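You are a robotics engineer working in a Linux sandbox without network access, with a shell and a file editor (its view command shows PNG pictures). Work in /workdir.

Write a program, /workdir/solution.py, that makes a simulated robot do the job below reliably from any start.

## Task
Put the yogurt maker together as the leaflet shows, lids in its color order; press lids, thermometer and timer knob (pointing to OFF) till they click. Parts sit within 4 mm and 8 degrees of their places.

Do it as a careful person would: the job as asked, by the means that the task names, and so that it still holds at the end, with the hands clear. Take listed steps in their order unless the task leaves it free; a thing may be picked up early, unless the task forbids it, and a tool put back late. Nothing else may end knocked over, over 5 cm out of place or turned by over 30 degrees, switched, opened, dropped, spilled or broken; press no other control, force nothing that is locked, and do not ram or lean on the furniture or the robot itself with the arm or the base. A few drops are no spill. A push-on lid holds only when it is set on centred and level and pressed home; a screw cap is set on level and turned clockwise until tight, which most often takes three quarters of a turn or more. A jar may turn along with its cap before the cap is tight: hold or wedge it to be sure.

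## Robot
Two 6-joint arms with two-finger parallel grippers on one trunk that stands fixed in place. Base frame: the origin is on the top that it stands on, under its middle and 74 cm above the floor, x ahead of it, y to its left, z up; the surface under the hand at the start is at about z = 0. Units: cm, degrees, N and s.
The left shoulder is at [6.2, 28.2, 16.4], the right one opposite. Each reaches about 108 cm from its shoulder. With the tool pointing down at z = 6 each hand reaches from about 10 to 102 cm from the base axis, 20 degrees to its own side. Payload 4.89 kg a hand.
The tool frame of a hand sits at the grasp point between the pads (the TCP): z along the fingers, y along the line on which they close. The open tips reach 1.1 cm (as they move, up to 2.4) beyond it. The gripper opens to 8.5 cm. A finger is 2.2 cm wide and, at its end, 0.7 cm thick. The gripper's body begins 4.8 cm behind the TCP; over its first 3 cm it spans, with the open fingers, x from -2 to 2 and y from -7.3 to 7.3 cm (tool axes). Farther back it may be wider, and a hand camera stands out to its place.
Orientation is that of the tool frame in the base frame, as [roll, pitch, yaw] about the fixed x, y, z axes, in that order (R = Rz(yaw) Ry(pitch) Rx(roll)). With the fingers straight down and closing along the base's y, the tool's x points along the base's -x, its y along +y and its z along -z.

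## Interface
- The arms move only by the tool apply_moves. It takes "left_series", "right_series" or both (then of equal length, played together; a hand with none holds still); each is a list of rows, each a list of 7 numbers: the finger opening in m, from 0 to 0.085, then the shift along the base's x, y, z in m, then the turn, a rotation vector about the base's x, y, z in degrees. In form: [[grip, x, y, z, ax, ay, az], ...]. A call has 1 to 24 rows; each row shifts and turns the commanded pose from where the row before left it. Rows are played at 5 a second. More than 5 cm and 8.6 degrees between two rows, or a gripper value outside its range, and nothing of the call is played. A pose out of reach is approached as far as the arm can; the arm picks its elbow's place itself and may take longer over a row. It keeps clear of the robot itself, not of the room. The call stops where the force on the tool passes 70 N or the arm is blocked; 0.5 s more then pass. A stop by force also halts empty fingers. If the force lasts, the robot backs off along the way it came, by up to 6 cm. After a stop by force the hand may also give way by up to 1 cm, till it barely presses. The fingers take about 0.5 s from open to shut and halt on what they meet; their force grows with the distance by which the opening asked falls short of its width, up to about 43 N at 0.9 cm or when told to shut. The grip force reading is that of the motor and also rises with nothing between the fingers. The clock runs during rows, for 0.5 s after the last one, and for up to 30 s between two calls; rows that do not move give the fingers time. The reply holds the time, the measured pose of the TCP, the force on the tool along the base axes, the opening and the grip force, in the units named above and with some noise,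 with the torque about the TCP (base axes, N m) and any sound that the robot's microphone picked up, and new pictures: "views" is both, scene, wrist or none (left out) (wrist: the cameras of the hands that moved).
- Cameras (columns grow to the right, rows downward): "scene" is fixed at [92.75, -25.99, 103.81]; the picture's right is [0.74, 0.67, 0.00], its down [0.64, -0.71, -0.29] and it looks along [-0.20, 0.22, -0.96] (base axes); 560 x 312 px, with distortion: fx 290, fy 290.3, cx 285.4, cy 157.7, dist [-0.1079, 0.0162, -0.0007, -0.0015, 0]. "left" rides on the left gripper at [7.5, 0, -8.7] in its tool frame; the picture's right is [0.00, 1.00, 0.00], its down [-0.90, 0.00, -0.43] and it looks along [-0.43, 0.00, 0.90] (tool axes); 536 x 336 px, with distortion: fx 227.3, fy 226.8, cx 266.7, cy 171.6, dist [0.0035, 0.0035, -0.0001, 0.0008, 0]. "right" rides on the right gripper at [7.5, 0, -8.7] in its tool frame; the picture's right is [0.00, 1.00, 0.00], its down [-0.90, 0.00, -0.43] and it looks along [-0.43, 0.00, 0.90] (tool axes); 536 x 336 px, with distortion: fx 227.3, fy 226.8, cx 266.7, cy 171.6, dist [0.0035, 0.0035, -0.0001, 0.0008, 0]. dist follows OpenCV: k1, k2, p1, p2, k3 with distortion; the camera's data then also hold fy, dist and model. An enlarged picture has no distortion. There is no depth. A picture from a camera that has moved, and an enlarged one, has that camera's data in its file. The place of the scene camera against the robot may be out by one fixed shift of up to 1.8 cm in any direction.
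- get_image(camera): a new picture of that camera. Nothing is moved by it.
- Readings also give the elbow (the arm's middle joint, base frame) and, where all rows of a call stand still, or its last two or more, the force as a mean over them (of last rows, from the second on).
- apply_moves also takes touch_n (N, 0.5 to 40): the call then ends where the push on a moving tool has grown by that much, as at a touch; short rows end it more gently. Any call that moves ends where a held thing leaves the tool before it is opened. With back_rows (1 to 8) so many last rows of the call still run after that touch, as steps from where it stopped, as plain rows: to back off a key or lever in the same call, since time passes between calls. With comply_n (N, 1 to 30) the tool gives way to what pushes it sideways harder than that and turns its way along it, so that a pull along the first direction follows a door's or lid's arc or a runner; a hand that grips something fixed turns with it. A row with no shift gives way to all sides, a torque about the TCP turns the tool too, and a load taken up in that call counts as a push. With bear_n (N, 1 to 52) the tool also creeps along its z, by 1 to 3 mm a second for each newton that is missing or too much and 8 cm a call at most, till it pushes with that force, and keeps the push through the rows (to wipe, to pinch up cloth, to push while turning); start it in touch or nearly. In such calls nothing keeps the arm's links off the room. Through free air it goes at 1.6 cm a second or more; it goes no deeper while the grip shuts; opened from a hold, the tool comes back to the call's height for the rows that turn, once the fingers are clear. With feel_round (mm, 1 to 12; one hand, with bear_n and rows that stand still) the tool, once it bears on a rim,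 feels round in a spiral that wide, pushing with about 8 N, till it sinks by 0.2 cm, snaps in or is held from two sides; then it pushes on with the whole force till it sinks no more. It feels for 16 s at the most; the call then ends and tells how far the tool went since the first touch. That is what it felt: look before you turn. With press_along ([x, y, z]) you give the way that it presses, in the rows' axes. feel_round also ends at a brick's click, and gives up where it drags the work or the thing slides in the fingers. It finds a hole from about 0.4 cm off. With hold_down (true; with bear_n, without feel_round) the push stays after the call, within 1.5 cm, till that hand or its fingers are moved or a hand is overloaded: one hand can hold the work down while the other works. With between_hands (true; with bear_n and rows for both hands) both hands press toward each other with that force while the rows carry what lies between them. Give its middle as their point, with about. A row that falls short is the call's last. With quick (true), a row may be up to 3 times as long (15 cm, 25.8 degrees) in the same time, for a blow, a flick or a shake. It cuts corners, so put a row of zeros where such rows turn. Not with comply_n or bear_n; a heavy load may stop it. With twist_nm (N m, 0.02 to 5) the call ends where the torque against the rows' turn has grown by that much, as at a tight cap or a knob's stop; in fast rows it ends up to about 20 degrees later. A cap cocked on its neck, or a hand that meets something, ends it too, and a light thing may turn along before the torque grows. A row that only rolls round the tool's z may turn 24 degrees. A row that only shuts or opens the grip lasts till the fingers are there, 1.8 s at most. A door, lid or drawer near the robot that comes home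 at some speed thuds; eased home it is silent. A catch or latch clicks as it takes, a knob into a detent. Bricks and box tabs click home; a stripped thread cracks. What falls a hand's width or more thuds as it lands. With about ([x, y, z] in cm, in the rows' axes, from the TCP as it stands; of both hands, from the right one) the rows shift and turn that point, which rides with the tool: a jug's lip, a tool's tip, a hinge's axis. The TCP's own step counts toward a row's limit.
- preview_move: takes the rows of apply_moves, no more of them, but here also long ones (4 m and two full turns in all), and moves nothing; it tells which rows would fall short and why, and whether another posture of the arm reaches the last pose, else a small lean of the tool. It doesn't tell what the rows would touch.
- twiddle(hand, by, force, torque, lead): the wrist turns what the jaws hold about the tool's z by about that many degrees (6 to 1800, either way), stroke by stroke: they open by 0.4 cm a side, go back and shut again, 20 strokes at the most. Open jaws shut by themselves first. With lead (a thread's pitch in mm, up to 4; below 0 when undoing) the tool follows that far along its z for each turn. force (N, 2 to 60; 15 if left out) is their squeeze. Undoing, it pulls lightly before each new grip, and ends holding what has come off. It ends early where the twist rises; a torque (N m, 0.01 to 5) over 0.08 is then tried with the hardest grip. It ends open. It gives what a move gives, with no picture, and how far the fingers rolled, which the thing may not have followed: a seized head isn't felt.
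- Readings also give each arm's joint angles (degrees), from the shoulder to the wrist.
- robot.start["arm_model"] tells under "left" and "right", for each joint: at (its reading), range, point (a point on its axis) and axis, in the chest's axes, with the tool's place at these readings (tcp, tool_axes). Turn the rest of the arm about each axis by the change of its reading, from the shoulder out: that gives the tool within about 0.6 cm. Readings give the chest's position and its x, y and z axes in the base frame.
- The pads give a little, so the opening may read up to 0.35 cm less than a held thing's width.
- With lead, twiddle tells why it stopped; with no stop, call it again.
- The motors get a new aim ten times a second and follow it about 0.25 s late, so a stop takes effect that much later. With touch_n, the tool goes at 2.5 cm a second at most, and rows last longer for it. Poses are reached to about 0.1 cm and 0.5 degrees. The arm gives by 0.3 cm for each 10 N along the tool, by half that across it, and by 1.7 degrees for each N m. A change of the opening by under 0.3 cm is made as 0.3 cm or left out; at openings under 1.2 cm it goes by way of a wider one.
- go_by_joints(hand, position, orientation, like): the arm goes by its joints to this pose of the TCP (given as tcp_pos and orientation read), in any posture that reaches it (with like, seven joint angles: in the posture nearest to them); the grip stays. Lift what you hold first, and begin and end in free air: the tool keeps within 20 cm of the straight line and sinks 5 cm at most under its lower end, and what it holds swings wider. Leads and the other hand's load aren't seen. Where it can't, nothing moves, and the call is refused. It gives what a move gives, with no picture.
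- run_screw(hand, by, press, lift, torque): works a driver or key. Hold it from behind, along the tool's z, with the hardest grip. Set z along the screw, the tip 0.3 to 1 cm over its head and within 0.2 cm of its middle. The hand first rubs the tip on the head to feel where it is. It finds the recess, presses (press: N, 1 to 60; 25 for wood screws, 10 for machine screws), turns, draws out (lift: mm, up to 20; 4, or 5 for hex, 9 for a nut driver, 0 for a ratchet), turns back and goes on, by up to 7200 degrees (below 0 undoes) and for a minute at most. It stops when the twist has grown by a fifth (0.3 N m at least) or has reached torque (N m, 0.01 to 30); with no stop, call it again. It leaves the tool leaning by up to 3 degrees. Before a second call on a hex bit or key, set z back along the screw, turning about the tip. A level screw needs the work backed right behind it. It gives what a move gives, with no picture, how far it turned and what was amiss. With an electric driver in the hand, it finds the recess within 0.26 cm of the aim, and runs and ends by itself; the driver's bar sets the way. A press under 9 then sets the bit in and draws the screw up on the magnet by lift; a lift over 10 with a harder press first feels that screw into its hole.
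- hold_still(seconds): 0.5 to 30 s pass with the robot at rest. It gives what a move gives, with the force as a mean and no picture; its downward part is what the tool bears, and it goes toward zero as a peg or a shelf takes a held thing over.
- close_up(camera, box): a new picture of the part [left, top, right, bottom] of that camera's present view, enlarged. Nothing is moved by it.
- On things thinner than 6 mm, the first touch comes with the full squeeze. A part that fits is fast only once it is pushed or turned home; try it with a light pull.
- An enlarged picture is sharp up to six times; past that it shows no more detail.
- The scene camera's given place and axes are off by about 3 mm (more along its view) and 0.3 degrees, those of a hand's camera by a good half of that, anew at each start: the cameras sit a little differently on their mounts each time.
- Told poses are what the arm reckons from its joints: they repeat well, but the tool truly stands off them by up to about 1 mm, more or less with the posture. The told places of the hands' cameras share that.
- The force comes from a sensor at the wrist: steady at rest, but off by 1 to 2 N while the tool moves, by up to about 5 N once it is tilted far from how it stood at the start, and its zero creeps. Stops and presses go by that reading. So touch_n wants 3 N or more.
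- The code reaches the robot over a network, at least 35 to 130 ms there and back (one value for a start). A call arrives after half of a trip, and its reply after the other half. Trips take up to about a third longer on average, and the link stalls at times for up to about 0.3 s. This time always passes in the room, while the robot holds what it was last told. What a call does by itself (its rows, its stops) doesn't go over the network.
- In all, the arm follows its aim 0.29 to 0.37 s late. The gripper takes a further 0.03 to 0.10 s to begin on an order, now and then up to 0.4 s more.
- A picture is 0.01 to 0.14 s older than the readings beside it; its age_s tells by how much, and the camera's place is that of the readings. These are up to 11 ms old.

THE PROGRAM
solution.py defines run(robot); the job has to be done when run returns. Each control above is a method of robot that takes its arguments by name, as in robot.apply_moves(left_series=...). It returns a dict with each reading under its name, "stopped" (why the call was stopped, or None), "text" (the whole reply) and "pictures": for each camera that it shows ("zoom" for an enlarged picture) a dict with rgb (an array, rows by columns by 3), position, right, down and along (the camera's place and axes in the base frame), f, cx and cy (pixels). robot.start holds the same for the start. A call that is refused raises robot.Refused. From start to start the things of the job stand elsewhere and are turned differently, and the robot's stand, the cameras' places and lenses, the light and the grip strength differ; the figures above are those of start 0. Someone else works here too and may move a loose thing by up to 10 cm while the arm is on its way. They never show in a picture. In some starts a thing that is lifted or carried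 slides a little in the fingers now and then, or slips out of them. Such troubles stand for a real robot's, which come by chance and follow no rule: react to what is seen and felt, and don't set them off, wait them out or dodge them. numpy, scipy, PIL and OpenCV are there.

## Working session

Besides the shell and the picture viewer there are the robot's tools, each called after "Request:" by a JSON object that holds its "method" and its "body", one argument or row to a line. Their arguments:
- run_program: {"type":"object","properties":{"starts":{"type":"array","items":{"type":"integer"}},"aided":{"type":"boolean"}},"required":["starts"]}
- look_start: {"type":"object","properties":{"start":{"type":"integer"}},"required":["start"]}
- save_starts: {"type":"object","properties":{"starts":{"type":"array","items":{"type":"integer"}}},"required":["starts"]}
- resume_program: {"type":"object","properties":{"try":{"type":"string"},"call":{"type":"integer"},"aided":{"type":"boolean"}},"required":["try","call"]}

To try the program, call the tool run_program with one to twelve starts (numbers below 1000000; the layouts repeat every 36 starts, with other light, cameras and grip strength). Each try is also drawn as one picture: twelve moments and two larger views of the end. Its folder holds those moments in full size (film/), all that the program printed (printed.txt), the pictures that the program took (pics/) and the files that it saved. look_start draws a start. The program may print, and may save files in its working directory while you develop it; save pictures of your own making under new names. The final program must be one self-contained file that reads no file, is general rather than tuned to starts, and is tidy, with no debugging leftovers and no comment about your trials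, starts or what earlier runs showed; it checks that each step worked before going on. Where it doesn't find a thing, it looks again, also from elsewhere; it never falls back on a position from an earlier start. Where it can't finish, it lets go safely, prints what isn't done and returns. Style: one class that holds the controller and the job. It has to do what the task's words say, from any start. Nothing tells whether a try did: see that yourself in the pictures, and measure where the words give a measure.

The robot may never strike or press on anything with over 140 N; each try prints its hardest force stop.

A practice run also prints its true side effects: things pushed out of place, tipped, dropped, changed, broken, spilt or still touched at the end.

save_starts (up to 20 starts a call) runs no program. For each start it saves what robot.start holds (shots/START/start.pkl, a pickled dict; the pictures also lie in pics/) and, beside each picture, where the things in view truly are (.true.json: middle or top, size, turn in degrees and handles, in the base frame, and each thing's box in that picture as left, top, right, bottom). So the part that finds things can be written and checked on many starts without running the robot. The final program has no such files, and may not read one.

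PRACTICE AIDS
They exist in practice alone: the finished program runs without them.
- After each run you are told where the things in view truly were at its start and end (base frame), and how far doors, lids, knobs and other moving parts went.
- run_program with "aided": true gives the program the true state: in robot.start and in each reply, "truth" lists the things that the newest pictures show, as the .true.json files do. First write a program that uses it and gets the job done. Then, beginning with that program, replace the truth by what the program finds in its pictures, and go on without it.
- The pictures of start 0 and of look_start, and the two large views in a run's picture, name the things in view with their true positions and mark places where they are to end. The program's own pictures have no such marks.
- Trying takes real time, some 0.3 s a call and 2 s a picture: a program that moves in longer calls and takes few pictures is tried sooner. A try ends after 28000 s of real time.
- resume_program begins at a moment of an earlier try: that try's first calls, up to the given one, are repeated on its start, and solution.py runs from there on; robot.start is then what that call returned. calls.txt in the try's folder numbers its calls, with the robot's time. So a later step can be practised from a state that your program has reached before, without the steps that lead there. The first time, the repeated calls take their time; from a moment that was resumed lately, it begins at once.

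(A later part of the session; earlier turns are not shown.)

Request:
{"method": "run_program", "body": {
  "starts": [3,17,22,27,33,10],
  "aided": true
}}

```text
start 3: the program ran to its end; ended at 1475 s after 604 calls; force stops 0; side effects: none; picture: runs/040_start3/film.png
truly, at the start (base frame, cm): yogurt maker base middle [49.6, -7.0, 2.9], turned 90.0 degrees; jar rack middle [39.6, -34.7, 2.8], turned 93.0 degrees; yogurt jar middle [60.3, -41.5, 3.9], turned 93.0 degrees; yogurt jar middle [52.5, -41.9, 3.9], turned 93.0 degrees; yogurt jar middle [60.0, -33.7, 3.9], turned 93.0 degrees; yogurt jar middle [52.1, -34.0, 3.9], turned 93.0 degrees; yogurt jar middle [59.6, -25.8, 3.9], turned 93.0 degrees; yogurt jar middle [51.7, -26.1, 3.9], turned 93.0 degrees; clear cover middle [39.0, 21.9, 4.4], turned 91.0 degrees; red jar lid middle [51.9, 21.0, 1.1], turned 91.0 degrees; red jar lid middle [59.6, 29.1, 1.1], turned 91.0 degrees; yellow jar lid middle [59.8, 13.1, 1.1], turned 91.0 degrees; yellow jar lid middle [51.8, 29.0, 1.1], turned 91.0 degrees; blue jar lid middle [59.7, 21.1, 1.1], turned 91.0 degrees; blue jar lid middle [52.0, 13.0, 1.1], turned 91.0 degrees; dial thermometer middle [56.9, 35.9, 3.4], turned 91.0 degrees
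truly, at the end (base frame, cm): yogurt maker base middle [49.6, -7.0, 2.9], turned 90.0 degrees; jar rack middle [47.5, -6.8, 4.5], turned 90.0 degrees; yogurt jar middle [51.4, -6.7, 5.6], turned 93.0 degrees; yogurt jar middle [43.7, -14.0, 5.6], turned 52.0 degrees; yogurt jar middle [51.5, -14.0, 5.6], turned -23.0 degrees; yogurt jar middle [51.4, 0.4, 5.6], turned 177.0 degrees; yogurt jar middle [43.6, 0.4, 5.6], turned 88.0 degrees; yogurt jar middle [43.6, -6.8, 5.6], turned 165.0 degrees; clear cover middle [39.0, 21.9, 4.4], turned 91.0 degrees; red jar lid middle [51.9, 21.0, 1.1], turned 91.0 degrees; red jar lid middle [59.6, 29.1, 1.1], turned 91.0 degrees; yellow jar lid middle [59.8, 13.1, 1.1], turned 91.0 degrees; yellow jar lid middle [51.8, 29.0, 1.1], turned 91.0 degrees; blue jar lid middle [59.7, 21.1, 1.1], turned 91.0 degrees; blue jar lid middle [52.0, 13.0, 1.1], turned 91.0 degrees; dial thermometer middle [56.9, 35.9, 3.4], turned 91.0 degrees
STAGED drop c103 with 0 fitted
Trying again: the jar slipped out of the fingers
STOP c167 323.7 stopped in row 4 (right hand): the held thing left the tool; the commanded pose is now the measured one
STAGED drop c167 with 1 fitted
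Trying again: the jar slipped out of the fingers
STAGED drop c215 with 2 fitted
Trying again: the jar slipped out of the fingers
BASE SEARCH ['[-6.54 -3.91  6.  ] tilt 57', '[-12.28  -5.07   6.41] tilt 86']
Trying again: the jar is not where it was
Trying again: the fingers met something at the jar
BASE SEARCH []
STAGED drop c444 with 3 fitted
Trying again: the jar slipped out of the fingers
Not finished: practice ends here. Not fitted: cover, red lid, red lid, yellow lid, yellow lid, blue lid, blue lid, thermometer.

start 17: the program ran to its end; ended at 1286 s after 600 calls; force stops 0; side effects: none; picture: runs/040_start17/film.png
truly, at the start (base frame, cm): yogurt maker base middle [52.0, 8.9, 2.9], turned -4.0 degrees; jar rack middle [39.5, -20.3, 2.8], turned 97.0 degrees; yogurt jar middle [60.4, -24.7, 3.9], turned 10.0 degrees; yogurt jar middle [52.9, -26.5, 3.9], turned 97.0 degrees; yogurt jar middle [59.8, -17.7, 3.9], turned 97.0 degrees; yogurt jar middle [51.9, -18.7, 3.9], turned 97.0 degrees; yogurt jar middle [58.8, -9.9, 3.9], turned 97.0 degrees; yogurt jar middle [50.7, -9.8, 3.9], turned 24.0 degrees; clear cover middle [39.3, 37.0, 4.4], turned 90.0 degrees; red jar lid middle [52.2, 36.0, 1.1], turned 90.0 degrees; red jar lid middle [60.0, 44.0, 1.1], turned 90.0 degrees; yellow jar lid middle [60.0, 28.0, 1.1], turned 90.0 degrees; yellow jar lid middle [52.2, 44.0, 1.1], turned 90.0 degrees; blue jar lid middle [60.0, 36.0, 1.1], turned 90.0 degrees; blue jar lid middle [52.2, 28.0, 1.1], turned 90.0 degrees; dial thermometer middle [57.3, 50.8, 3.4], turned 90.0 degrees
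truly, at the end (base frame, cm): yogurt maker base middle [52.0, 8.9, 2.9], turned -4.0 degrees; jar rack middle [52.1, 11.1, 4.5], turned 177.0 degrees; yogurt jar middle [59.5, 14.5, 5.6], turned 176.0 degrees; yogurt jar middle [59.1, 6.9, 5.6], turned -80.0 degrees; yogurt jar middle [44.7, 7.6, 5.6], turned 14.0 degrees; yogurt jar middle [52.1, 15.0, 5.6], turned 132.0 degrees; yogurt jar middle [45.2, 15.5, 5.6], turned 78.0 degrees; yogurt jar middle [51.8, 7.1, 5.6], turned 172.0 degrees; clear cover middle [39.4, 37.0, 4.4], turned 90.0 degrees; red jar lid middle [52.3, 36.0, 1.1], turned 90.0 degrees; red jar lid middle [60.1, 44.0, 1.1], turned 90.0 degrees; yellow jar lid middle [60.1, 28.0, 1.1], turned 90.0 degrees; yellow jar lid middle [52.3, 44.0, 1.1], turned 90.0 degrees; blue jar lid middle [60.1, 36.0, 1.1], turned 90.0 degrees; blue jar lid middle [52.3, 28.0, 1.1], turned 90.0 degrees; dial thermometer middle [57.4, 50.8, 3.4], turned 90.0 degrees
STAGED drop c105 with 0 fitted
Trying again: the jar slipped out of the fingers
STAGED drop c159 with 1 fitted
Trying again: the jar slipped out of the fingers
STAGED drop c225 with 2 fitted
Trying again: the jar slipped out of the fingers
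BASE SEARCH ['[6.09 4.71 6.26] tilt 57']
HEARD c358 750.0 ['heard: thud']
STAGED drop c358 with 3 fitted
Trying again: the jar slipped out of the fingers
Not finished: practice ends here. Not fitted: cover, red lid, red lid, yellow lid, yellow lid, blue lid, blue lid, thermometer.

start 22: the program ran to its end; ended at 1122 s after 529 calls; force stops 0; side effects: none; picture: runs/040_start22/film.png
truly, at the start (base frame, cm): yogurt maker base middle [52.5, -11.8, 2.9], turned 89.0 degrees; jar rack middle [38.3, -39.5, 2.8], turned 91.0 degrees; yogurt jar middle [58.8, -47.1, 3.9], turned 91.0 degrees; yogurt jar middle [50.9, -47.2, 3.9], turned 91.0 degrees; yogurt jar middle [58.7, -39.2, 3.9], turned 91.0 degrees; yogurt jar middle [50.8, -39.3, 3.9], turned 91.0 degrees; yogurt jar middle [58.6, -31.3, 3.9], turned 91.0 degrees; yogurt jar middle [50.7, -31.4, 3.9], turned 91.0 degrees; clear cover middle [39.3, 17.0, 4.4], turned 90.0 degrees; red jar lid middle [52.2, 16.0, 1.1], turned 90.0 degrees; red jar lid middle [60.0, 24.0, 1.1], turned 90.0 degrees; yellow jar lid middle [60.0, 8.0, 1.1], turned 90.0 degrees; yellow jar lid middle [52.2, 24.0, 1.1], turned 90.0 degrees; blue jar lid middle [60.0, 16.0, 1.1], turned 90.0 degrees; blue jar lid middle [52.2, 8.0, 1.1], turned 90.0 degrees; dial thermometer middle [57.3, 30.8, 3.4], turned 90.0 degrees
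truly, at the end (base frame, cm): yogurt maker base middle [52.5, -11.7, 2.9], turned 89.0 degrees; jar rack middle [50.3, -11.6, 4.5], turned -91.0 degrees; yogurt jar middle [54.3, -11.6, 5.6], turned 90.0 degrees; yogurt jar middle [54.0, -18.9, 5.6], turned 100.0 degrees; yogurt jar middle [46.5, -11.4, 5.6], turned 165.0 degrees; yogurt jar middle [54.4, -4.5, 5.6], turned 171.0 degrees; yogurt jar middle [46.3, -18.6, 5.6], turned -49.0 degrees; yogurt jar middle [46.7, -4.3, 5.6], turned 140.0 degrees; clear cover middle [39.3, 17.0, 4.4], turned 90.0 degrees; red jar lid middle [52.2, 16.0, 1.1], turned 90.0 degrees; red jar lid middle [60.0, 24.0, 1.1], turned 90.0 degrees; yellow jar lid middle [60.0, 8.0, 1.1], turned 90.0 degrees; yellow jar lid middle [52.2, 24.0, 1.1], turned 90.0 degrees; blue jar lid middle [60.0, 16.0, 1.1], turned 90.0 degrees; blue jar lid middle [52.2, 8.0, 1.1], turned 90.0 degrees; dial thermometer middle [57.3, 30.8, 3.4], turned 90.0 degrees
STAGED drop c116 with 0 fitted
Trying again: the jar slipped out of the fingers
STAGED drop c173 with 1 fitted
Trying again: the jar slipped out of the fingers
STAGED drop c225 with 2 fitted
Trying again: the jar slipped out of the fingers
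BASE SEARCH ['[-6.49 -4.02  6.01] tilt 53']
STAGED drop c349 with 3 fitted
Trying again: the jar slipped out of the fingers
Not finished: practice ends here. Not fitted: cover, red lid, red lid, yellow lid, yellow lid, blue lid, blue lid, thermometer.

start 27: the program ran to its end; ended at 1894 s after 782 calls; force stops 0; side effects: none; picture: runs/040_start27/film.png
truly, at the start (base frame, cm): yogurt maker base middle [65.3, -1.6, 2.9], turned 87.0 degrees; jar rack middle [53.7, -31.0, 2.8], turned 91.0 degrees; yogurt jar middle [74.2, -38.5, 3.9], turned 91.0 degrees; yogurt jar middle [66.3, -38.6, 3.9], turned 91.0 degrees; yogurt jar middle [74.1, -30.6, 3.9], turned 91.0 degrees; yogurt jar middle [66.2, -30.7, 3.9], turned 91.0 degrees; yogurt jar middle [74.0, -22.7, 3.9], turned 91.0 degrees; yogurt jar middle [66.1, -22.8, 3.9], turned 91.0 degrees; clear cover middle [54.3, 27.0, 4.4], turned 90.0 degrees; red jar lid middle [67.2, 26.0, 1.1], turned 90.0 degrees; red jar lid middle [75.0, 34.0, 1.1], turned 90.0 degrees; yellow jar lid middle [75.0, 18.0, 1.1], turned 90.0 degrees; yellow jar lid middle [67.2, 34.0, 1.1], turned 90.0 degrees; blue jar lid middle [75.0, 26.0, 1.1], turned 90.0 degrees; blue jar lid middle [67.2, 18.0, 1.1], turned 90.0 degrees; dial thermometer middle [72.3, 40.8, 3.4], turned 90.0 degrees
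truly, at the end (base frame, cm): yogurt maker base middle [65.3, -1.7, 2.9], turned 87.0 degrees; jar rack middle [63.3, -1.6, 4.5], turned -93.0 degrees; yogurt jar middle [73.1, -16.4, 4.2], turned 138.0 degrees; yogurt jar middle [59.4, -1.4, 5.6], turned 91.0 degrees; yogurt jar middle [67.0, -17.7, 3.3], turned 129.0 degrees; yogurt jar middle [67.6, 5.4, 5.6], turned 166.0 degrees; yogurt jar middle [76.9, -19.7, 3.2], turned -33.0 degrees; yogurt jar middle [59.8, 5.8, 5.6], turned 178.0 degrees; clear cover middle [54.3, 27.0, 4.4], turned 90.0 degrees; red jar lid middle [67.2, 26.0, 1.1], turned 90.0 degrees; red jar lid middle [75.0, 34.0, 1.1], turned 90.0 degrees; yellow jar lid middle [75.0, 18.0, 1.1], turned 90.0 degrees; yellow jar lid middle [67.2, 34.0, 1.1], turned 90.0 degrees; blue jar lid middle [75.0, 26.0, 1.1], turned 90.0 degrees; blue jar lid middle [67.2, 18.0, 1.1], turned 90.0 degrees; dial thermometer middle [72.3, 40.8, 3.4], turned 90.0 degrees
Trying again: the rack is not where it was
STAGED drop c130 with 0 fitted
Trying again: the jar slipped out of the fingers
BASE SEARCH ['[ 0.98 -4.74  6.22] tilt 45']
STAGED drop c234 with 1 fitted
Trying again: the jar slipped out of the fingers
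STAGED drop c286 with 2 fitted
Trying again: the jar slipped out of the fingers
STAGED drop c351 with 3 fitted
Trying again: the jar slipped out of the fingers
BASE SEARCH []
Trying again: something is in the hand's way
BASE SEARCH []
Trying again: something is in the hand's way
BASE SEARCH []
Trying again: something is in the hand's way
BASE SEARCH []
Trying again: something is in the hand's way
BASE SEARCH []
Trying again: something is in the hand's way
BASE SEARCH []
Trying again: something is in the hand's way
Not finished: gave up on the jar. Not fitted: jar, jar, jar, cover, red lid, red lid, yellow lid, yellow lid, blue lid, blue lid, thermometer.

start 33: the program ran to its end; ended at 1639 s after 694 calls; force stops 0; side effects: none; picture: runs/040_start33/film.png
truly, at the start (base frame, cm): yogurt maker base middle [61.9, -2.3, 2.9], turned -7.0 degrees; jar rack middle [49.3, -28.5, 2.8], turned 90.0 degrees; yogurt jar middle [69.7, -36.3, 3.9], turned 90.0 degrees; yogurt jar middle [61.8, -36.3, 3.9], turned 90.0 degrees; yogurt jar middle [69.7, -28.4, 3.9], turned 90.0 degrees; yogurt jar middle [61.8, -28.4, 3.9], turned 90.0 degrees; yogurt jar middle [69.7, -20.5, 3.9], turned 90.0 degrees; yogurt jar middle [61.8, -20.5, 3.9], turned 90.0 degrees; clear cover middle [49.3, 27.0, 4.4], turned 90.0 degrees; red jar lid middle [62.2, 26.0, 1.1], turned 90.0 degrees; red jar lid middle [70.0, 34.0, 1.1], turned 90.0 degrees; yellow jar lid middle [70.0, 18.0, 1.1], turned 90.0 degrees; yellow jar lid middle [62.2, 34.0, 1.1], turned 90.0 degrees; blue jar lid middle [70.0, 26.0, 1.1], turned 90.0 degrees; blue jar lid middle [62.2, 18.0, 1.1], turned 90.0 degrees; dial thermometer middle [67.3, 40.8, 3.4], turned 90.0 degrees
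truly, at the end (base frame, cm): yogurt maker base middle [61.9, -2.3, 2.9], turned -7.0 degrees; jar rack middle [62.0, -0.3, 4.5], turned 173.0 degrees; yogurt jar middle [54.4, -3.3, 5.6], turned 130.0 degrees; yogurt jar middle [39.2, -14.1, 2.7], turned 172.0 degrees; yogurt jar middle [69.6, 2.7, 5.6], turned 117.0 degrees; yogurt jar middle [62.5, 3.5, 5.6], turned 9.0 degrees; yogurt jar middle [55.4, 4.6, 5.6], turned 77.0 degrees; yogurt jar middle [61.5, -4.1, 5.6], turned -64.0 degrees; clear cover middle [49.3, 27.0, 4.4], turned 90.0 degrees; red jar lid middle [62.2, 26.0, 1.1], turned 90.0 degrees; red jar lid middle [70.0, 34.0, 1.1], turned 90.0 degrees; yellow jar lid middle [70.0, 18.0, 1.1], turned 90.0 degrees; yellow jar lid middle [62.2, 34.0, 1.1], turned 90.0 degrees; blue jar lid middle [70.0, 26.0, 1.1], turned 90.0 degrees; blue jar lid middle [62.2, 18.0, 1.1], turned 90.0 degrees; dial thermometer middle [67.3, 40.8, 3.4], turned 90.0 degrees
STAGED drop c103 with 0 fitted
Trying again: the jar slipped out of the fingers
Trying again: the jar is not where it was
STAGED drop c174 with 1 fitted
Trying again: the jar slipped out of the fingers
BASE SEARCH ['[-0.65 -3.8   6.02] tilt 55']
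STAGED drop c309 with 2 fitted
Trying again: the jar slipped out of the fingers
BASE SEARCH ['[ 6.24 -4.25  6.08] tilt 49']
STAGED drop c435 with 3 fitted
Trying again: the jar slipped out of the fingers
BASE SEARCH []
BASE SEARCH []
Trying again: no jar is in sight
BASE SEARCH []
Trying again: no jar is in sight
BASE SEARCH []
Trying again: no jar is in sight
BASE SEARCH []
Trying again: no jar is in sight
BASE SEARCH []
Trying again: no jar is in sight
BASE SEARCH []
Trying again: no jar is in sight
BASE SEARCH []
Trying again: no jar is in sight
Not finished: gave up on the jar. Not fitted: jar, cover, red lid, red lid, yellow lid, yellow lid, blue lid, blue lid, thermometer.

start 10: the program ran to its end; ended at 1522 s after 681 calls; force stops 0; side effects: none; picture: runs/040_start10/film.png
truly, at the start (base frame, cm): yogurt maker base middle [60.9, 3.2, 2.9], turned 87.0 degrees; jar rack middle [53.9, -23.4, 2.8], turned 90.0 degrees; yogurt jar middle [74.4, -31.2, 3.9], turned 90.0 degrees; yogurt jar middle [66.5, -31.2, 3.9], turned 90.0 degrees; yogurt jar middle [74.3, -23.3, 3.9], turned 90.0 degrees; yogurt jar middle [66.4, -23.3, 3.9], turned 90.0 degrees; yogurt jar middle [74.3, -15.4, 3.9], turned 90.0 degrees; yogurt jar middle [66.4, -15.4, 3.9], turned 90.0 degrees; clear cover middle [54.3, 32.0, 4.4], turned 90.0 degrees; red jar lid middle [67.2, 31.0, 1.1], turned 90.0 degrees; red jar lid middle [75.0, 39.0, 1.1], turned 90.0 degrees; yellow jar lid middle [75.0, 23.0, 1.1], turned 90.0 degrees; yellow jar lid middle [67.2, 39.0, 1.1], turned 90.0 degrees; blue jar lid middle [75.0, 31.0, 1.1], turned 90.0 degrees; blue jar lid middle [67.2, 23.0, 1.1], turned 90.0 degrees; dial thermometer middle [72.3, 45.8,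 3.4], turned 90.0 degrees
truly, at the end (base frame, cm): yogurt maker base middle [60.9, 3.2, 2.9], turned 87.0 degrees; jar rack middle [58.5, 3.4, 4.5], turned -93.0 degrees; yogurt jar middle [54.4, -3.6, 5.6], turned 125.0 degrees; yogurt jar middle [62.5, 3.2, 5.6], turned 90.0 degrees; yogurt jar middle [54.7, 3.6, 5.6], turned 131.0 degrees; yogurt jar middle [62.1, -4.0, 5.6], turned -75.0 degrees; yogurt jar middle [62.8, 10.5, 5.6], turned -120.0 degrees; yogurt jar middle [55.0, 10.9, 5.6], turned 116.0 degrees; clear cover middle [54.3, 32.0, 4.4], turned 90.0 degrees; red jar lid middle [67.2, 31.0, 1.1], turned 90.0 degrees; red jar lid middle [75.0, 39.0, 1.1], turned 90.0 degrees; yellow jar lid middle [75.0, 23.0, 1.1], turned 90.0 degrees; yellow jar lid middle [67.2, 39.0, 1.1], turned 90.0 degrees; blue jar lid middle [75.0, 31.0, 1.1], turned 90.0 degrees; blue jar lid middle [67.2, 23.0, 1.1], turned 90.0 degrees; dial thermometer middle [72.3, 45.8, 3.4], turned 90.0 degrees
STAGED drop c115 with 0 fitted
Trying again: the jar slipped out of the fingers
BASE SEARCH ['[ 0.27 -4.64  6.14] tilt 44']
STAGED drop c237 with 1 fitted
Trying again: the jar slipped out of the fingers
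BASE SEARCH ['[11.23 -8.39  7.88] tilt 91']
HEARD c359 798.3 ['heard: thud']
STAGED drop c359 with 2 fitted
Trying again: the jar slipped out of the fingers
STAGED drop c413 with 3 fitted
Trying again: the jar slipped out of the fingers
Trying again: the jar does not go onto its seat
BASE SEARCH ['[-2.33 -4.17  6.8 ] tilt 90']
Not finished: practice ends here. Not fitted: cover, red lid, red lid, yellow lid, yellow lid, blue lid, blue lid, thermometer.
```

```bash
cd /workdir && wc -l src/*.py && cat src/50_job.py
```

```text
  155 src/10_head.py
  120 src/20_move.py
  155 src/30_shapes.py
  244 src/40_sight.py
  278 src/45_find.py
  349 src/50_job.py
 1301 total

    # ---------------------------------------------------------------- taking

    @staticmethod
    def grasp_pose(kind, pose, yaw):
        """The tool's pose on a part that stands upright or nearly so."""
        width, _, tips, _ = GRASP[kind]
        askew = Rotation.from_rotvec(np.cross(UP, pose[:3, 2])).as_matrix()
        return frame(carry(pose, (0, 0, tips + tip_reach(width))), askew @ downward(yaw))

    def plan(self, part, seat):
        """The hand's yaws for taking an upright part and for setting it on its seat."""
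        kind, points = part.kind, self.obstacles(part)

        def taking(yaw):
            return self.merit(self.grasp_pose(kind, part.pose, yaw), GRASP[kind][1], points)

        def setting(yaw):
            tool = self.grasp_pose(kind, seat, yaw)
            stretch = apart(tool @ frame((-LOOKOUT, 0, 0)), frame((*ARM_AXIS * (1, SIDE[self.hand]), 0))) - 84
            return self.merit(tool, GRASP[kind][1] - 0.5, points) - 0.3 * max(0.0, stretch)

        if kind in ROUND:
            yaws = np.arange(-150.0, 151, 5)
            return max(yaws, key=taking), max(yaws, key=setting)
        own, wanted = heading(part.pose[:3, 0]), heading(seat[:3, 0])
        across = {"rack": (0, 180), "knob": (75, 105, 255, 285), "cover": (180,)}.get(kind, np.arange(0, 360, 10))
        pairs = [(wrap(own + a), wrap(wanted + a + flip)) for a in across for flip in (0, 180 * (kind == "rack"))]
        return max(pairs, key=lambda pair: taking(pair[0]) + setting(pair[1]))

    def take(self, part, tool, width, opening, depth):
        """Closes in on a part along the tool's axis from a depth away and grips it."""
        kind, before = part.kind, part.pose
        self.grip[self.hand] = opening
        self.travel(backed(tool, depth))
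        part.pose = self.measure(self.close_look(kind, before), kind, before)
        tool = frame(part.pose[:3, 3] - before[:3, 3]) @ tool
        self.settle(backed(tool, depth))
        if self.feel(tool) > 0.25:
            tips = [(0, side * (opening / 2 + 0.4), tip_reach(opening)) for side in (-1, 1)]
            self.snags.append(carry(self.tool(), tips))
            raise RuntimeError(f"the fingers met something at the {kind}")
        self.fingers(width - 1.0)
        self.need(abs(self.gap() - width) < min(0.4, 0.7 * width), f"the {kind} is not between the pads")
        fit = self.examine([self.close_look(kind, part.pose)], kind, part.pose)
        if fit.seen > (0.3 if tipped(part.pose) else 0.15):
            self.need(self.fits(kind, fit), f"the {kind} is held askew")
            part.pose = fit.pose
        self.load = SimpleNamespace(
            part=part, origin=part.pose, held=inverse(self.tool()) @ part.pose, width=self.gap(), opening=opening,
            shape="dial" if kind == "thermometer" and not tipped(part.pose) else kind)

    def pick(self, part, yaw):
        """Takes an upright part from above."""
        width, opening, tips, top = GRASP[part.kind]
        self.take(part, self.grasp_pose(part.kind, part.pose, yaw), width, opening, top - tips + 1.0)

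    def check_load(self):
        """Measures the held part in the fingers anew, as it may have slid."""
        load, tool = self.load, self.tool()
        kind, pose = load.part.kind, tool @ load.held
        view, spin = self.close_look(kind, pose), SPIN.get(kind, 0) * (load.shape != "thermometer")
        fit = self.refine([view], load.shape, pose, (0.3, 0.15, 0, 0, 0, spin), tool[:3, :3])
        if fit.match < 0.75 or apart(fit.pose, pose) > 0.1:
            for lean, margin in ((0, 0.05), (8, 0.12)):
                slid = self.refine([view], load.shape, pose, (0.6, 0.15, 1.0, 0, lean, spin), tool[:3, :3])
                fit = slid if slid.match > fit.match + margin else fit
        if fit.seen > 0.15:
            self.need(fit.match > MATCH, f"the {kind} has slid in the fingers")
            load.held = inverse(tool) @ fit.pose

    # ---------------------------------------------------------------- setting down

    def aim(self, seat, rotation, any_turn=False):
        """The tool's pose, near a rotation, that puts the held part on a seat."""
        kind, held = self.load.part.kind, self.load.held
        wanted = seat[:3, :3].T @ rotation @ held[:3, :3]
        spin = heading((wanted[0, 0] + wanted[1, 1], wanted[1, 0] - wanted[0, 1]))
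        if not any_turn and kind not in ROUND:
            spin = 180 * round(spin / 180) * (kind == "rack")
        return seat @ frame(yaw=spin) @ inverse(held)

    def let_go(self):
        load, self.load = self.load, None
        load.part.pose = self.tool() @ load.held
        self.fingers(load.opening - 0.5)

    def leave_on(self, seat):
        """Lets the held part go on a seat and draws the hand back."""
        part = self.load.part
        self.let_go()
        part.pose = frame((*seat[:2, 3], part.pose[2, 3]), seat[:3, :3])
        self.go(backed(self.tool(), 6))

    def put_back(self):
        """Lowers the held part where it was taken till it bears, and lets it go."""
        part, origin = self.load.part, self.load.origin
        taken = origin @ inverse(self.load.held)
        if apart(self.tool(), taken) > 0.5:
            self.go(self.above(self.tool()), self.above(taken))
        self.sink(taken[2, 3])
        self.let_go()
        part.pose = origin

    def press(self, part):
        """Presses on a part's top with the shut finger tips, ever harder, till it clicks."""
        pad = frame(carry(part.pose, (0, 0, GRASP[part.kind][3])) + tip_reach(0) * UP, downward(self.yaw(self.tool())))
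        self.fingers(0)
        self.go(lifted(pad, 1.2))
        self.settle(lifted(pad, 1.2))
        rest = self.force()
        short = self.feel(lifted(pad, -0.8), pace=0.2)
        self.need(short > 0.1 or self.force() - rest > 2, f"the {part.kind} is not under the finger tips")
        for _ in range(22):
            if self.snapped or self.force() - rest > 50 or self.play([[0, 0, -0.1, 0, 0, 0]] * 2):
                break
        part.pose = lifted(part.pose, self.tool()[2, 3] - pad[2, 3])
        self.play([[0, 0, 0.4, 0, 0, 0]] * 8)
        self.need(self.snapped, f"the {part.kind} did not click")

    def find_seat(self, host, place):
        """Measures the part that the held one goes onto, past the held one; gives the seat."""
        kind = self.load.part.kind
        view = self.close_look("jar", host.pose) if host.kind == "jar" else self.look()
        self.hide(view, carry(view.tool @ self.load.held, self.hull(kind)))
        host.pose = self.measure(view, host.kind, host.pose)
        if kind not in SOCKET:
            return host.pose @ place
        socket, depth = SOCKET[kind]
        mouth = lifted(host.pose @ place, -depth)
        return lifted(self.measure(self.look(mouth[:3, 3], 7), socket, mouth, 0.3), depth)

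    def sink(self, level, floor=TRAY_Z):
        """Lowers the tool till it bears, hardly past a level and clear of a floor; gives its height over the level."""
        tool = self.tool()
        tips = carry(tool, [(x, 0, tip_reach(self.gap())) for x in (-1.1, 1.1)])[:, 2].min()
        self.feel(lifted(tool, max(level - 0.6 - tool[2, 3], floor + 0.12 - tips)))
        return self.tool()[2, 3] - level

    def enter(self, host, place, rotation):
        """Carries the held part to its seat and lowers it till it bears; gives the seat."""
        kind, leant = self.load.part.kind, rotation[2, 2] > -0.9
        entry, slack, floor = ENTRY[kind], SLACK.get(kind, 0.5), PANEL_Z if kind == "knob" else WELL_Z
        self.go(lifted(self.tool(), 2.5), pace=0.7)
        for _ in range(3):
            seat = host.pose @ place
            lookout = lifted(self.aim(seat, rotation, leant), entry + 4)
            if kind not in LARGE and not leant:
                lookout[:2, 3] -= LOOKOUT * downward(self.yaw(lookout))[:2, 0]
            self.travel(self.above(lookout))
            self.check_load()
            if kind not in LARGE:
                seat = self.find_seat(host, place)
            brink = lifted(self.aim(seat, rotation, leant), entry + 0.7)
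            self.go(self.above(brink))
            self.load.part.pose = seat
            if self.feel(brink, 5.0, 0.45) > 0.3:
                continue
            self.check_load()
            goal = self.aim(seat, rotation, leant)
            self.settle(lifted(goal, entry + 0.7))
            left = self.sink(goal[2, 3], floor)
            if slack < left < entry + 0.4:
                self.play([STILL] * 3, bear_n=8, feel_round=3, press_along=[0, 0, -1])
                left = self.sink(goal[2, 3], floor)
            if left < slack:
                return seat
        raise RuntimeError(f"the {kind} does not go onto its seat")

    def set_down(self, spot, goal):
        """Sets the held part on a free spot, which a tool pose puts it on."""
        part = self.load.part
        self.go(lifted(self.tool(), 2.5), pace=0.7)
        self.travel(lifted(goal, 1.5))
        self.sink(goal[2, 3])
        self.let_go()
        part.pose = spot
        self.go(backed(self.tool(), 5))
        self.need(self.sight(part), f"the {part.kind} is not where it was set down")

    def free_knob(self, knob, yaw):
        """Where the fingers have no room at a yaw, takes the knob by other lobes and sets it in the empty well."""
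        points = self.obstacles(knob)

        def room(angle):
            return self.merit(self.grasp_pose("knob", knob.pose, angle), GRASP["knob"][1], points)

        best = max(yaw + np.arange(0, 360, 30), key=room)
        if room(yaw) < -0.5 and room(best) > room(yaw) + 1:
            self.pick(knob, best)
            spot = frame(carry(self.base.pose, WELL_Z * UP), yaw=heading(knob.pose[:3, 0]))
            self.set_down(spot, spot @ inverse(self.load.held))

    def lay_out(self, part, spot):
        """Takes a tipped part from above and lays it on a spot."""
        part.pose = unrolled(part.pose)
        points, move = self.obstacles(part), spot @ inverse(part.pose)
        along, lean = heading(part.pose[:3, 2]), (tilt(part.pose) - 90) / 2
        ways = [(frame(carry(part.pose, (0, 0, z)) - (tip_reach(width) - 0.6) * turned[:, 2], turned), width)
                for z, width in TIPPED[part.kind][1] if lean < 10 or not -HEAD_H < z < 0
                for turned in (leaning(along, lean), leaning(along + 180, -lean))]
        tool, width = max(ways, key=lambda way: way[1] / 10 + sum(
            self.merit(pose, way[1] + 1.2, points) for pose in (way[0], move @ way[0])))
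        self.take(part, tool, width, width + 1.2, 4.5)
        self.set_down(spot, spot @ inverse(self.load.held))

    def stand_up(self, part, host, place):
        """Takes a tipped part with a leaning hand; stands a jar on its tray, the thermometer in the grommet."""
        kind, points, emptied = part.kind, self.obstacles(part), self.emptied[self.hand]
        radius, ((z, width), *_) = TIPPED[kind]
        yaws = (105, 120, 135) if kind == "jar" else np.arange(-150, 151, 30)

        def room(xy):
            taking = self.clearance(frame((*xy, 3.0), leaning(LAID[kind], 45)), 6.5, points)
            setting = max(self.clearance(frame((*xy, 5.0), leaning(yaw, -45)), 6.5, points) for yaw in yaws)
            return min(7.0, np.linalg.norm(points[:, :2] - xy, axis=1).min()) + 3 * min(1.0, taking, setting)

        free = max([np.mean(emptied, 0), *emptied], key=room)
        spot = frame((*free, TRAY_Z + radius), turn("z", LAID[kind]) @ turn("y", 90)) @ frame(-z * UP)
        if apart(part.pose, spot) > 3 or part.pose[:3, 2] @ spot[:3, 2] < 0.9 or abs(tilt(part.pose) - 90) > 10:
            self.lay_out(part, spot)
        turned = leaning(heading(part.pose[:3, 2]), 45)
        middle = carry(part.pose, z * UP) + 0.15 * UP
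        tool = frame(middle - (tip_reach(width) - 1.1) * turned[:, 2], turned)
        self.take(part, tool, width, width + 1.6, radius + 2.3)
        seat = frame((*free, TRAY_Z)) if kind == "jar" else lifted(host.pose @ place, 1.5)
        rotation = max((leaning(yaw, -45) for yaw in yaws),
                       key=lambda r: self.merit(self.aim(seat, r, True), width + 1.6, points) + r[1, 0])
        if kind == "jar":
            self.set_down(seat, self.aim(seat, rotation))
        else:
            self.leave_on(self.enter(host, place, rotation))
            self.need(self.sight(part), "the thermometer is not in the grommet")
        self.need(not tipped(part.pose), f"the {kind} does not stand")

    # ---------------------------------------------------------------- the job

    @staticmethod
    def sits(part, seat):
        """Whether a part is on a seat, or as near to it as it gets unpressed."""
        spin = abs(wrap(heading(part.pose[:3, 0]) - heading(seat[:3, 0])))
        spin = 0 if part.kind in ROUND else min(spin, 180 - spin) if part.kind == "rack" else spin
        play = 0.6 if part.kind in ("thermometer", *LIDS) else 0.35
        return (apart(part.pose, seat) < play and tilt(part.pose) < 5 and spin < 4
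                and abs(part.pose[2, 3] - seat[2, 3]) < max(0.5, SLACK.get(part.kind, 0)))

    def put(self, part, host, place):
        """Sets a loose part on its seat. The grommet holds a stem fast, so the thermometer is only turned in it."""
        kind, seat = part.kind, host.pose @ place
        if kind in ROUND + LARGE and abs(part.pose[2, 3] - TRAY_Z) < 0.25:
            self.emptied[self.hand].append(part.pose[:2, 3])
        if tipped(part.pose):
            self.stand_up(part, host, place)
        if kind == "knob":
            self.free_knob(part, self.plan(part, seat)[0])
        taking, setting = self.plan(part, seat)
        self.pick(part, taking)
        self.snapped = False
        if kind == "thermometer" and apart(part.pose, seat) < 1.0:
            seat = frame(part.pose[:3, 3], seat[:3, :3])
            goal = self.aim(seat, downward(setting))
            self.go(goal)
            self.settle(goal)
        else:
            seat = self.enter(host, place, downward(setting))
        self.leave_on(seat)
        part.pose = self.measure(self.close_look(kind, part.pose), kind, part.pose)
        self.need(self.sits(part, host.pose @ place), f"the {kind} is not on its seat")

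    def choose(self, kind):
        """The next loose part of a kind: the topmost on the base, else the nearest upright one, else a tipped one."""
        parts = [part for part in self.loose if part.kind == kind]
        self.need(parts, f"no {kind} is in sight")
        return min(parts, key=lambda part: (-self.middle(kind, part.pose)[2] * self.over_base(kind, part.pose),
                                            tipped(part.pose), apart(part.pose, self.base.pose)))

    def fit(self, kind, host, *places):
        """Fits a part to the first vacant one of some places on its host, and presses it home if it clicks."""
        self.use("right" if kind in STOCK["right"] else "left")
        self.snapped, self.snags = False, []
        for attempt in range(7):
            try:
                if attempt or not any(part.kind == kind for part in self.loose):
                    self.survey()
                part = self.choose(kind)
                place = max(places, key=lambda place: self.vacant(part, host.pose @ place))
                self.grip[self.hand] = GRASP[kind][1]
                yaws = (0, 0) if tipped(part.pose) else self.plan(part, host.pose @ place)
                if kind in LARGE or attempt > 1:
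                    self.check_base(yaws[1])
                self.need(self.sight(part, yaws[0]), f"the {kind} is not where it was")
                if not any(self.sits(part, host.pose @ seat) for seat in places):
                    self.put(part, host, place)
                if kind in SNAPS and not self.snapped:
                    self.press(part)
                self.loose = [other for other in self.loose if other is not part]
                self.fitted.append(part)
                return part
            except (RuntimeError, self.robot.Refused) as trouble:
                print("Trying again:", trouble)
                self.withdraw()
        raise RuntimeError("gave up on the " + kind)

    def fill(self, rack):
        """Fills the rack from its far side, so that no jar is carried over another; gives the jars."""
        holes = sorted((frame((*hole, 0)) for hole in HOLES), key=lambda hole: (rack.pose @ hole)[:2, 3] @ (0.15, -1))
        self.bare = self.look_at_base()
        return [self.fit("jar", rack, *holes) for _ in holes]

    def withdraw(self):
        """Sets down what is held, opens the fingers and rises."""
        try:
            if self.load:
                self.put_back()
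        except RuntimeError:
            if self.load:
                self.sink(tip_reach(0) + TRAY_Z + 1.0)
                self.let_go()
        self.fingers(max(self.grip[self.hand], self.gap() + 1.0))
        self.play(self.steps(self.tool(), backed(self.tool(), 4), 1.5))

    def assemble(self):
        self.find_base()
        base = self.base
        self.fit("knob", base, frame((*SHAFT, PANEL_Z), yaw=180))
        rack = self.fit("rack", base, frame((0, 0, WELL_Z)))
        jars = sorted(self.fill(rack), key=lambda jar: jar.pose[:3, 3] @ base.pose[:3, 0])
        for jar, lid in zip(jars, [lid for lid in LIDS for _ in range(2)]):
            self.fit(lid, jar, frame((0, 0, JAR_H - LID_SINK)))
        cover = self.fit("cover", base, frame((0, 0, LEDGE_Z)))
        self.fit("thermometer", cover, frame((GROMMET_X, 0, GROMMET_H + HEAD_H)))

    def run(self):
        try:
            self.assemble()
        except (RuntimeError, self.robot.Refused) as trouble:
            wanted = [kind for stock in STOCK.values() for kind, count in stock.items() for _ in range(count)]
            for kind in ["holder"] + [part.kind for part in self.fitted]:
                wanted.remove(kind)
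            print(f"Not finished: {trouble}. Not fitted: {', '.join(wanted)}.")
        for self.hand in (self.hand, OTHER[self.hand]):
            try:
                self.travel(frame((55, 28 * SIDE[self.hand], 36), downward(0)))
            except (RuntimeError, self.robot.Refused) as trouble:
                print(f"The {self.hand} hand stays where it is: {trouble}.")


def run(robot):
    YogurtMakerJob(robot).run()
```

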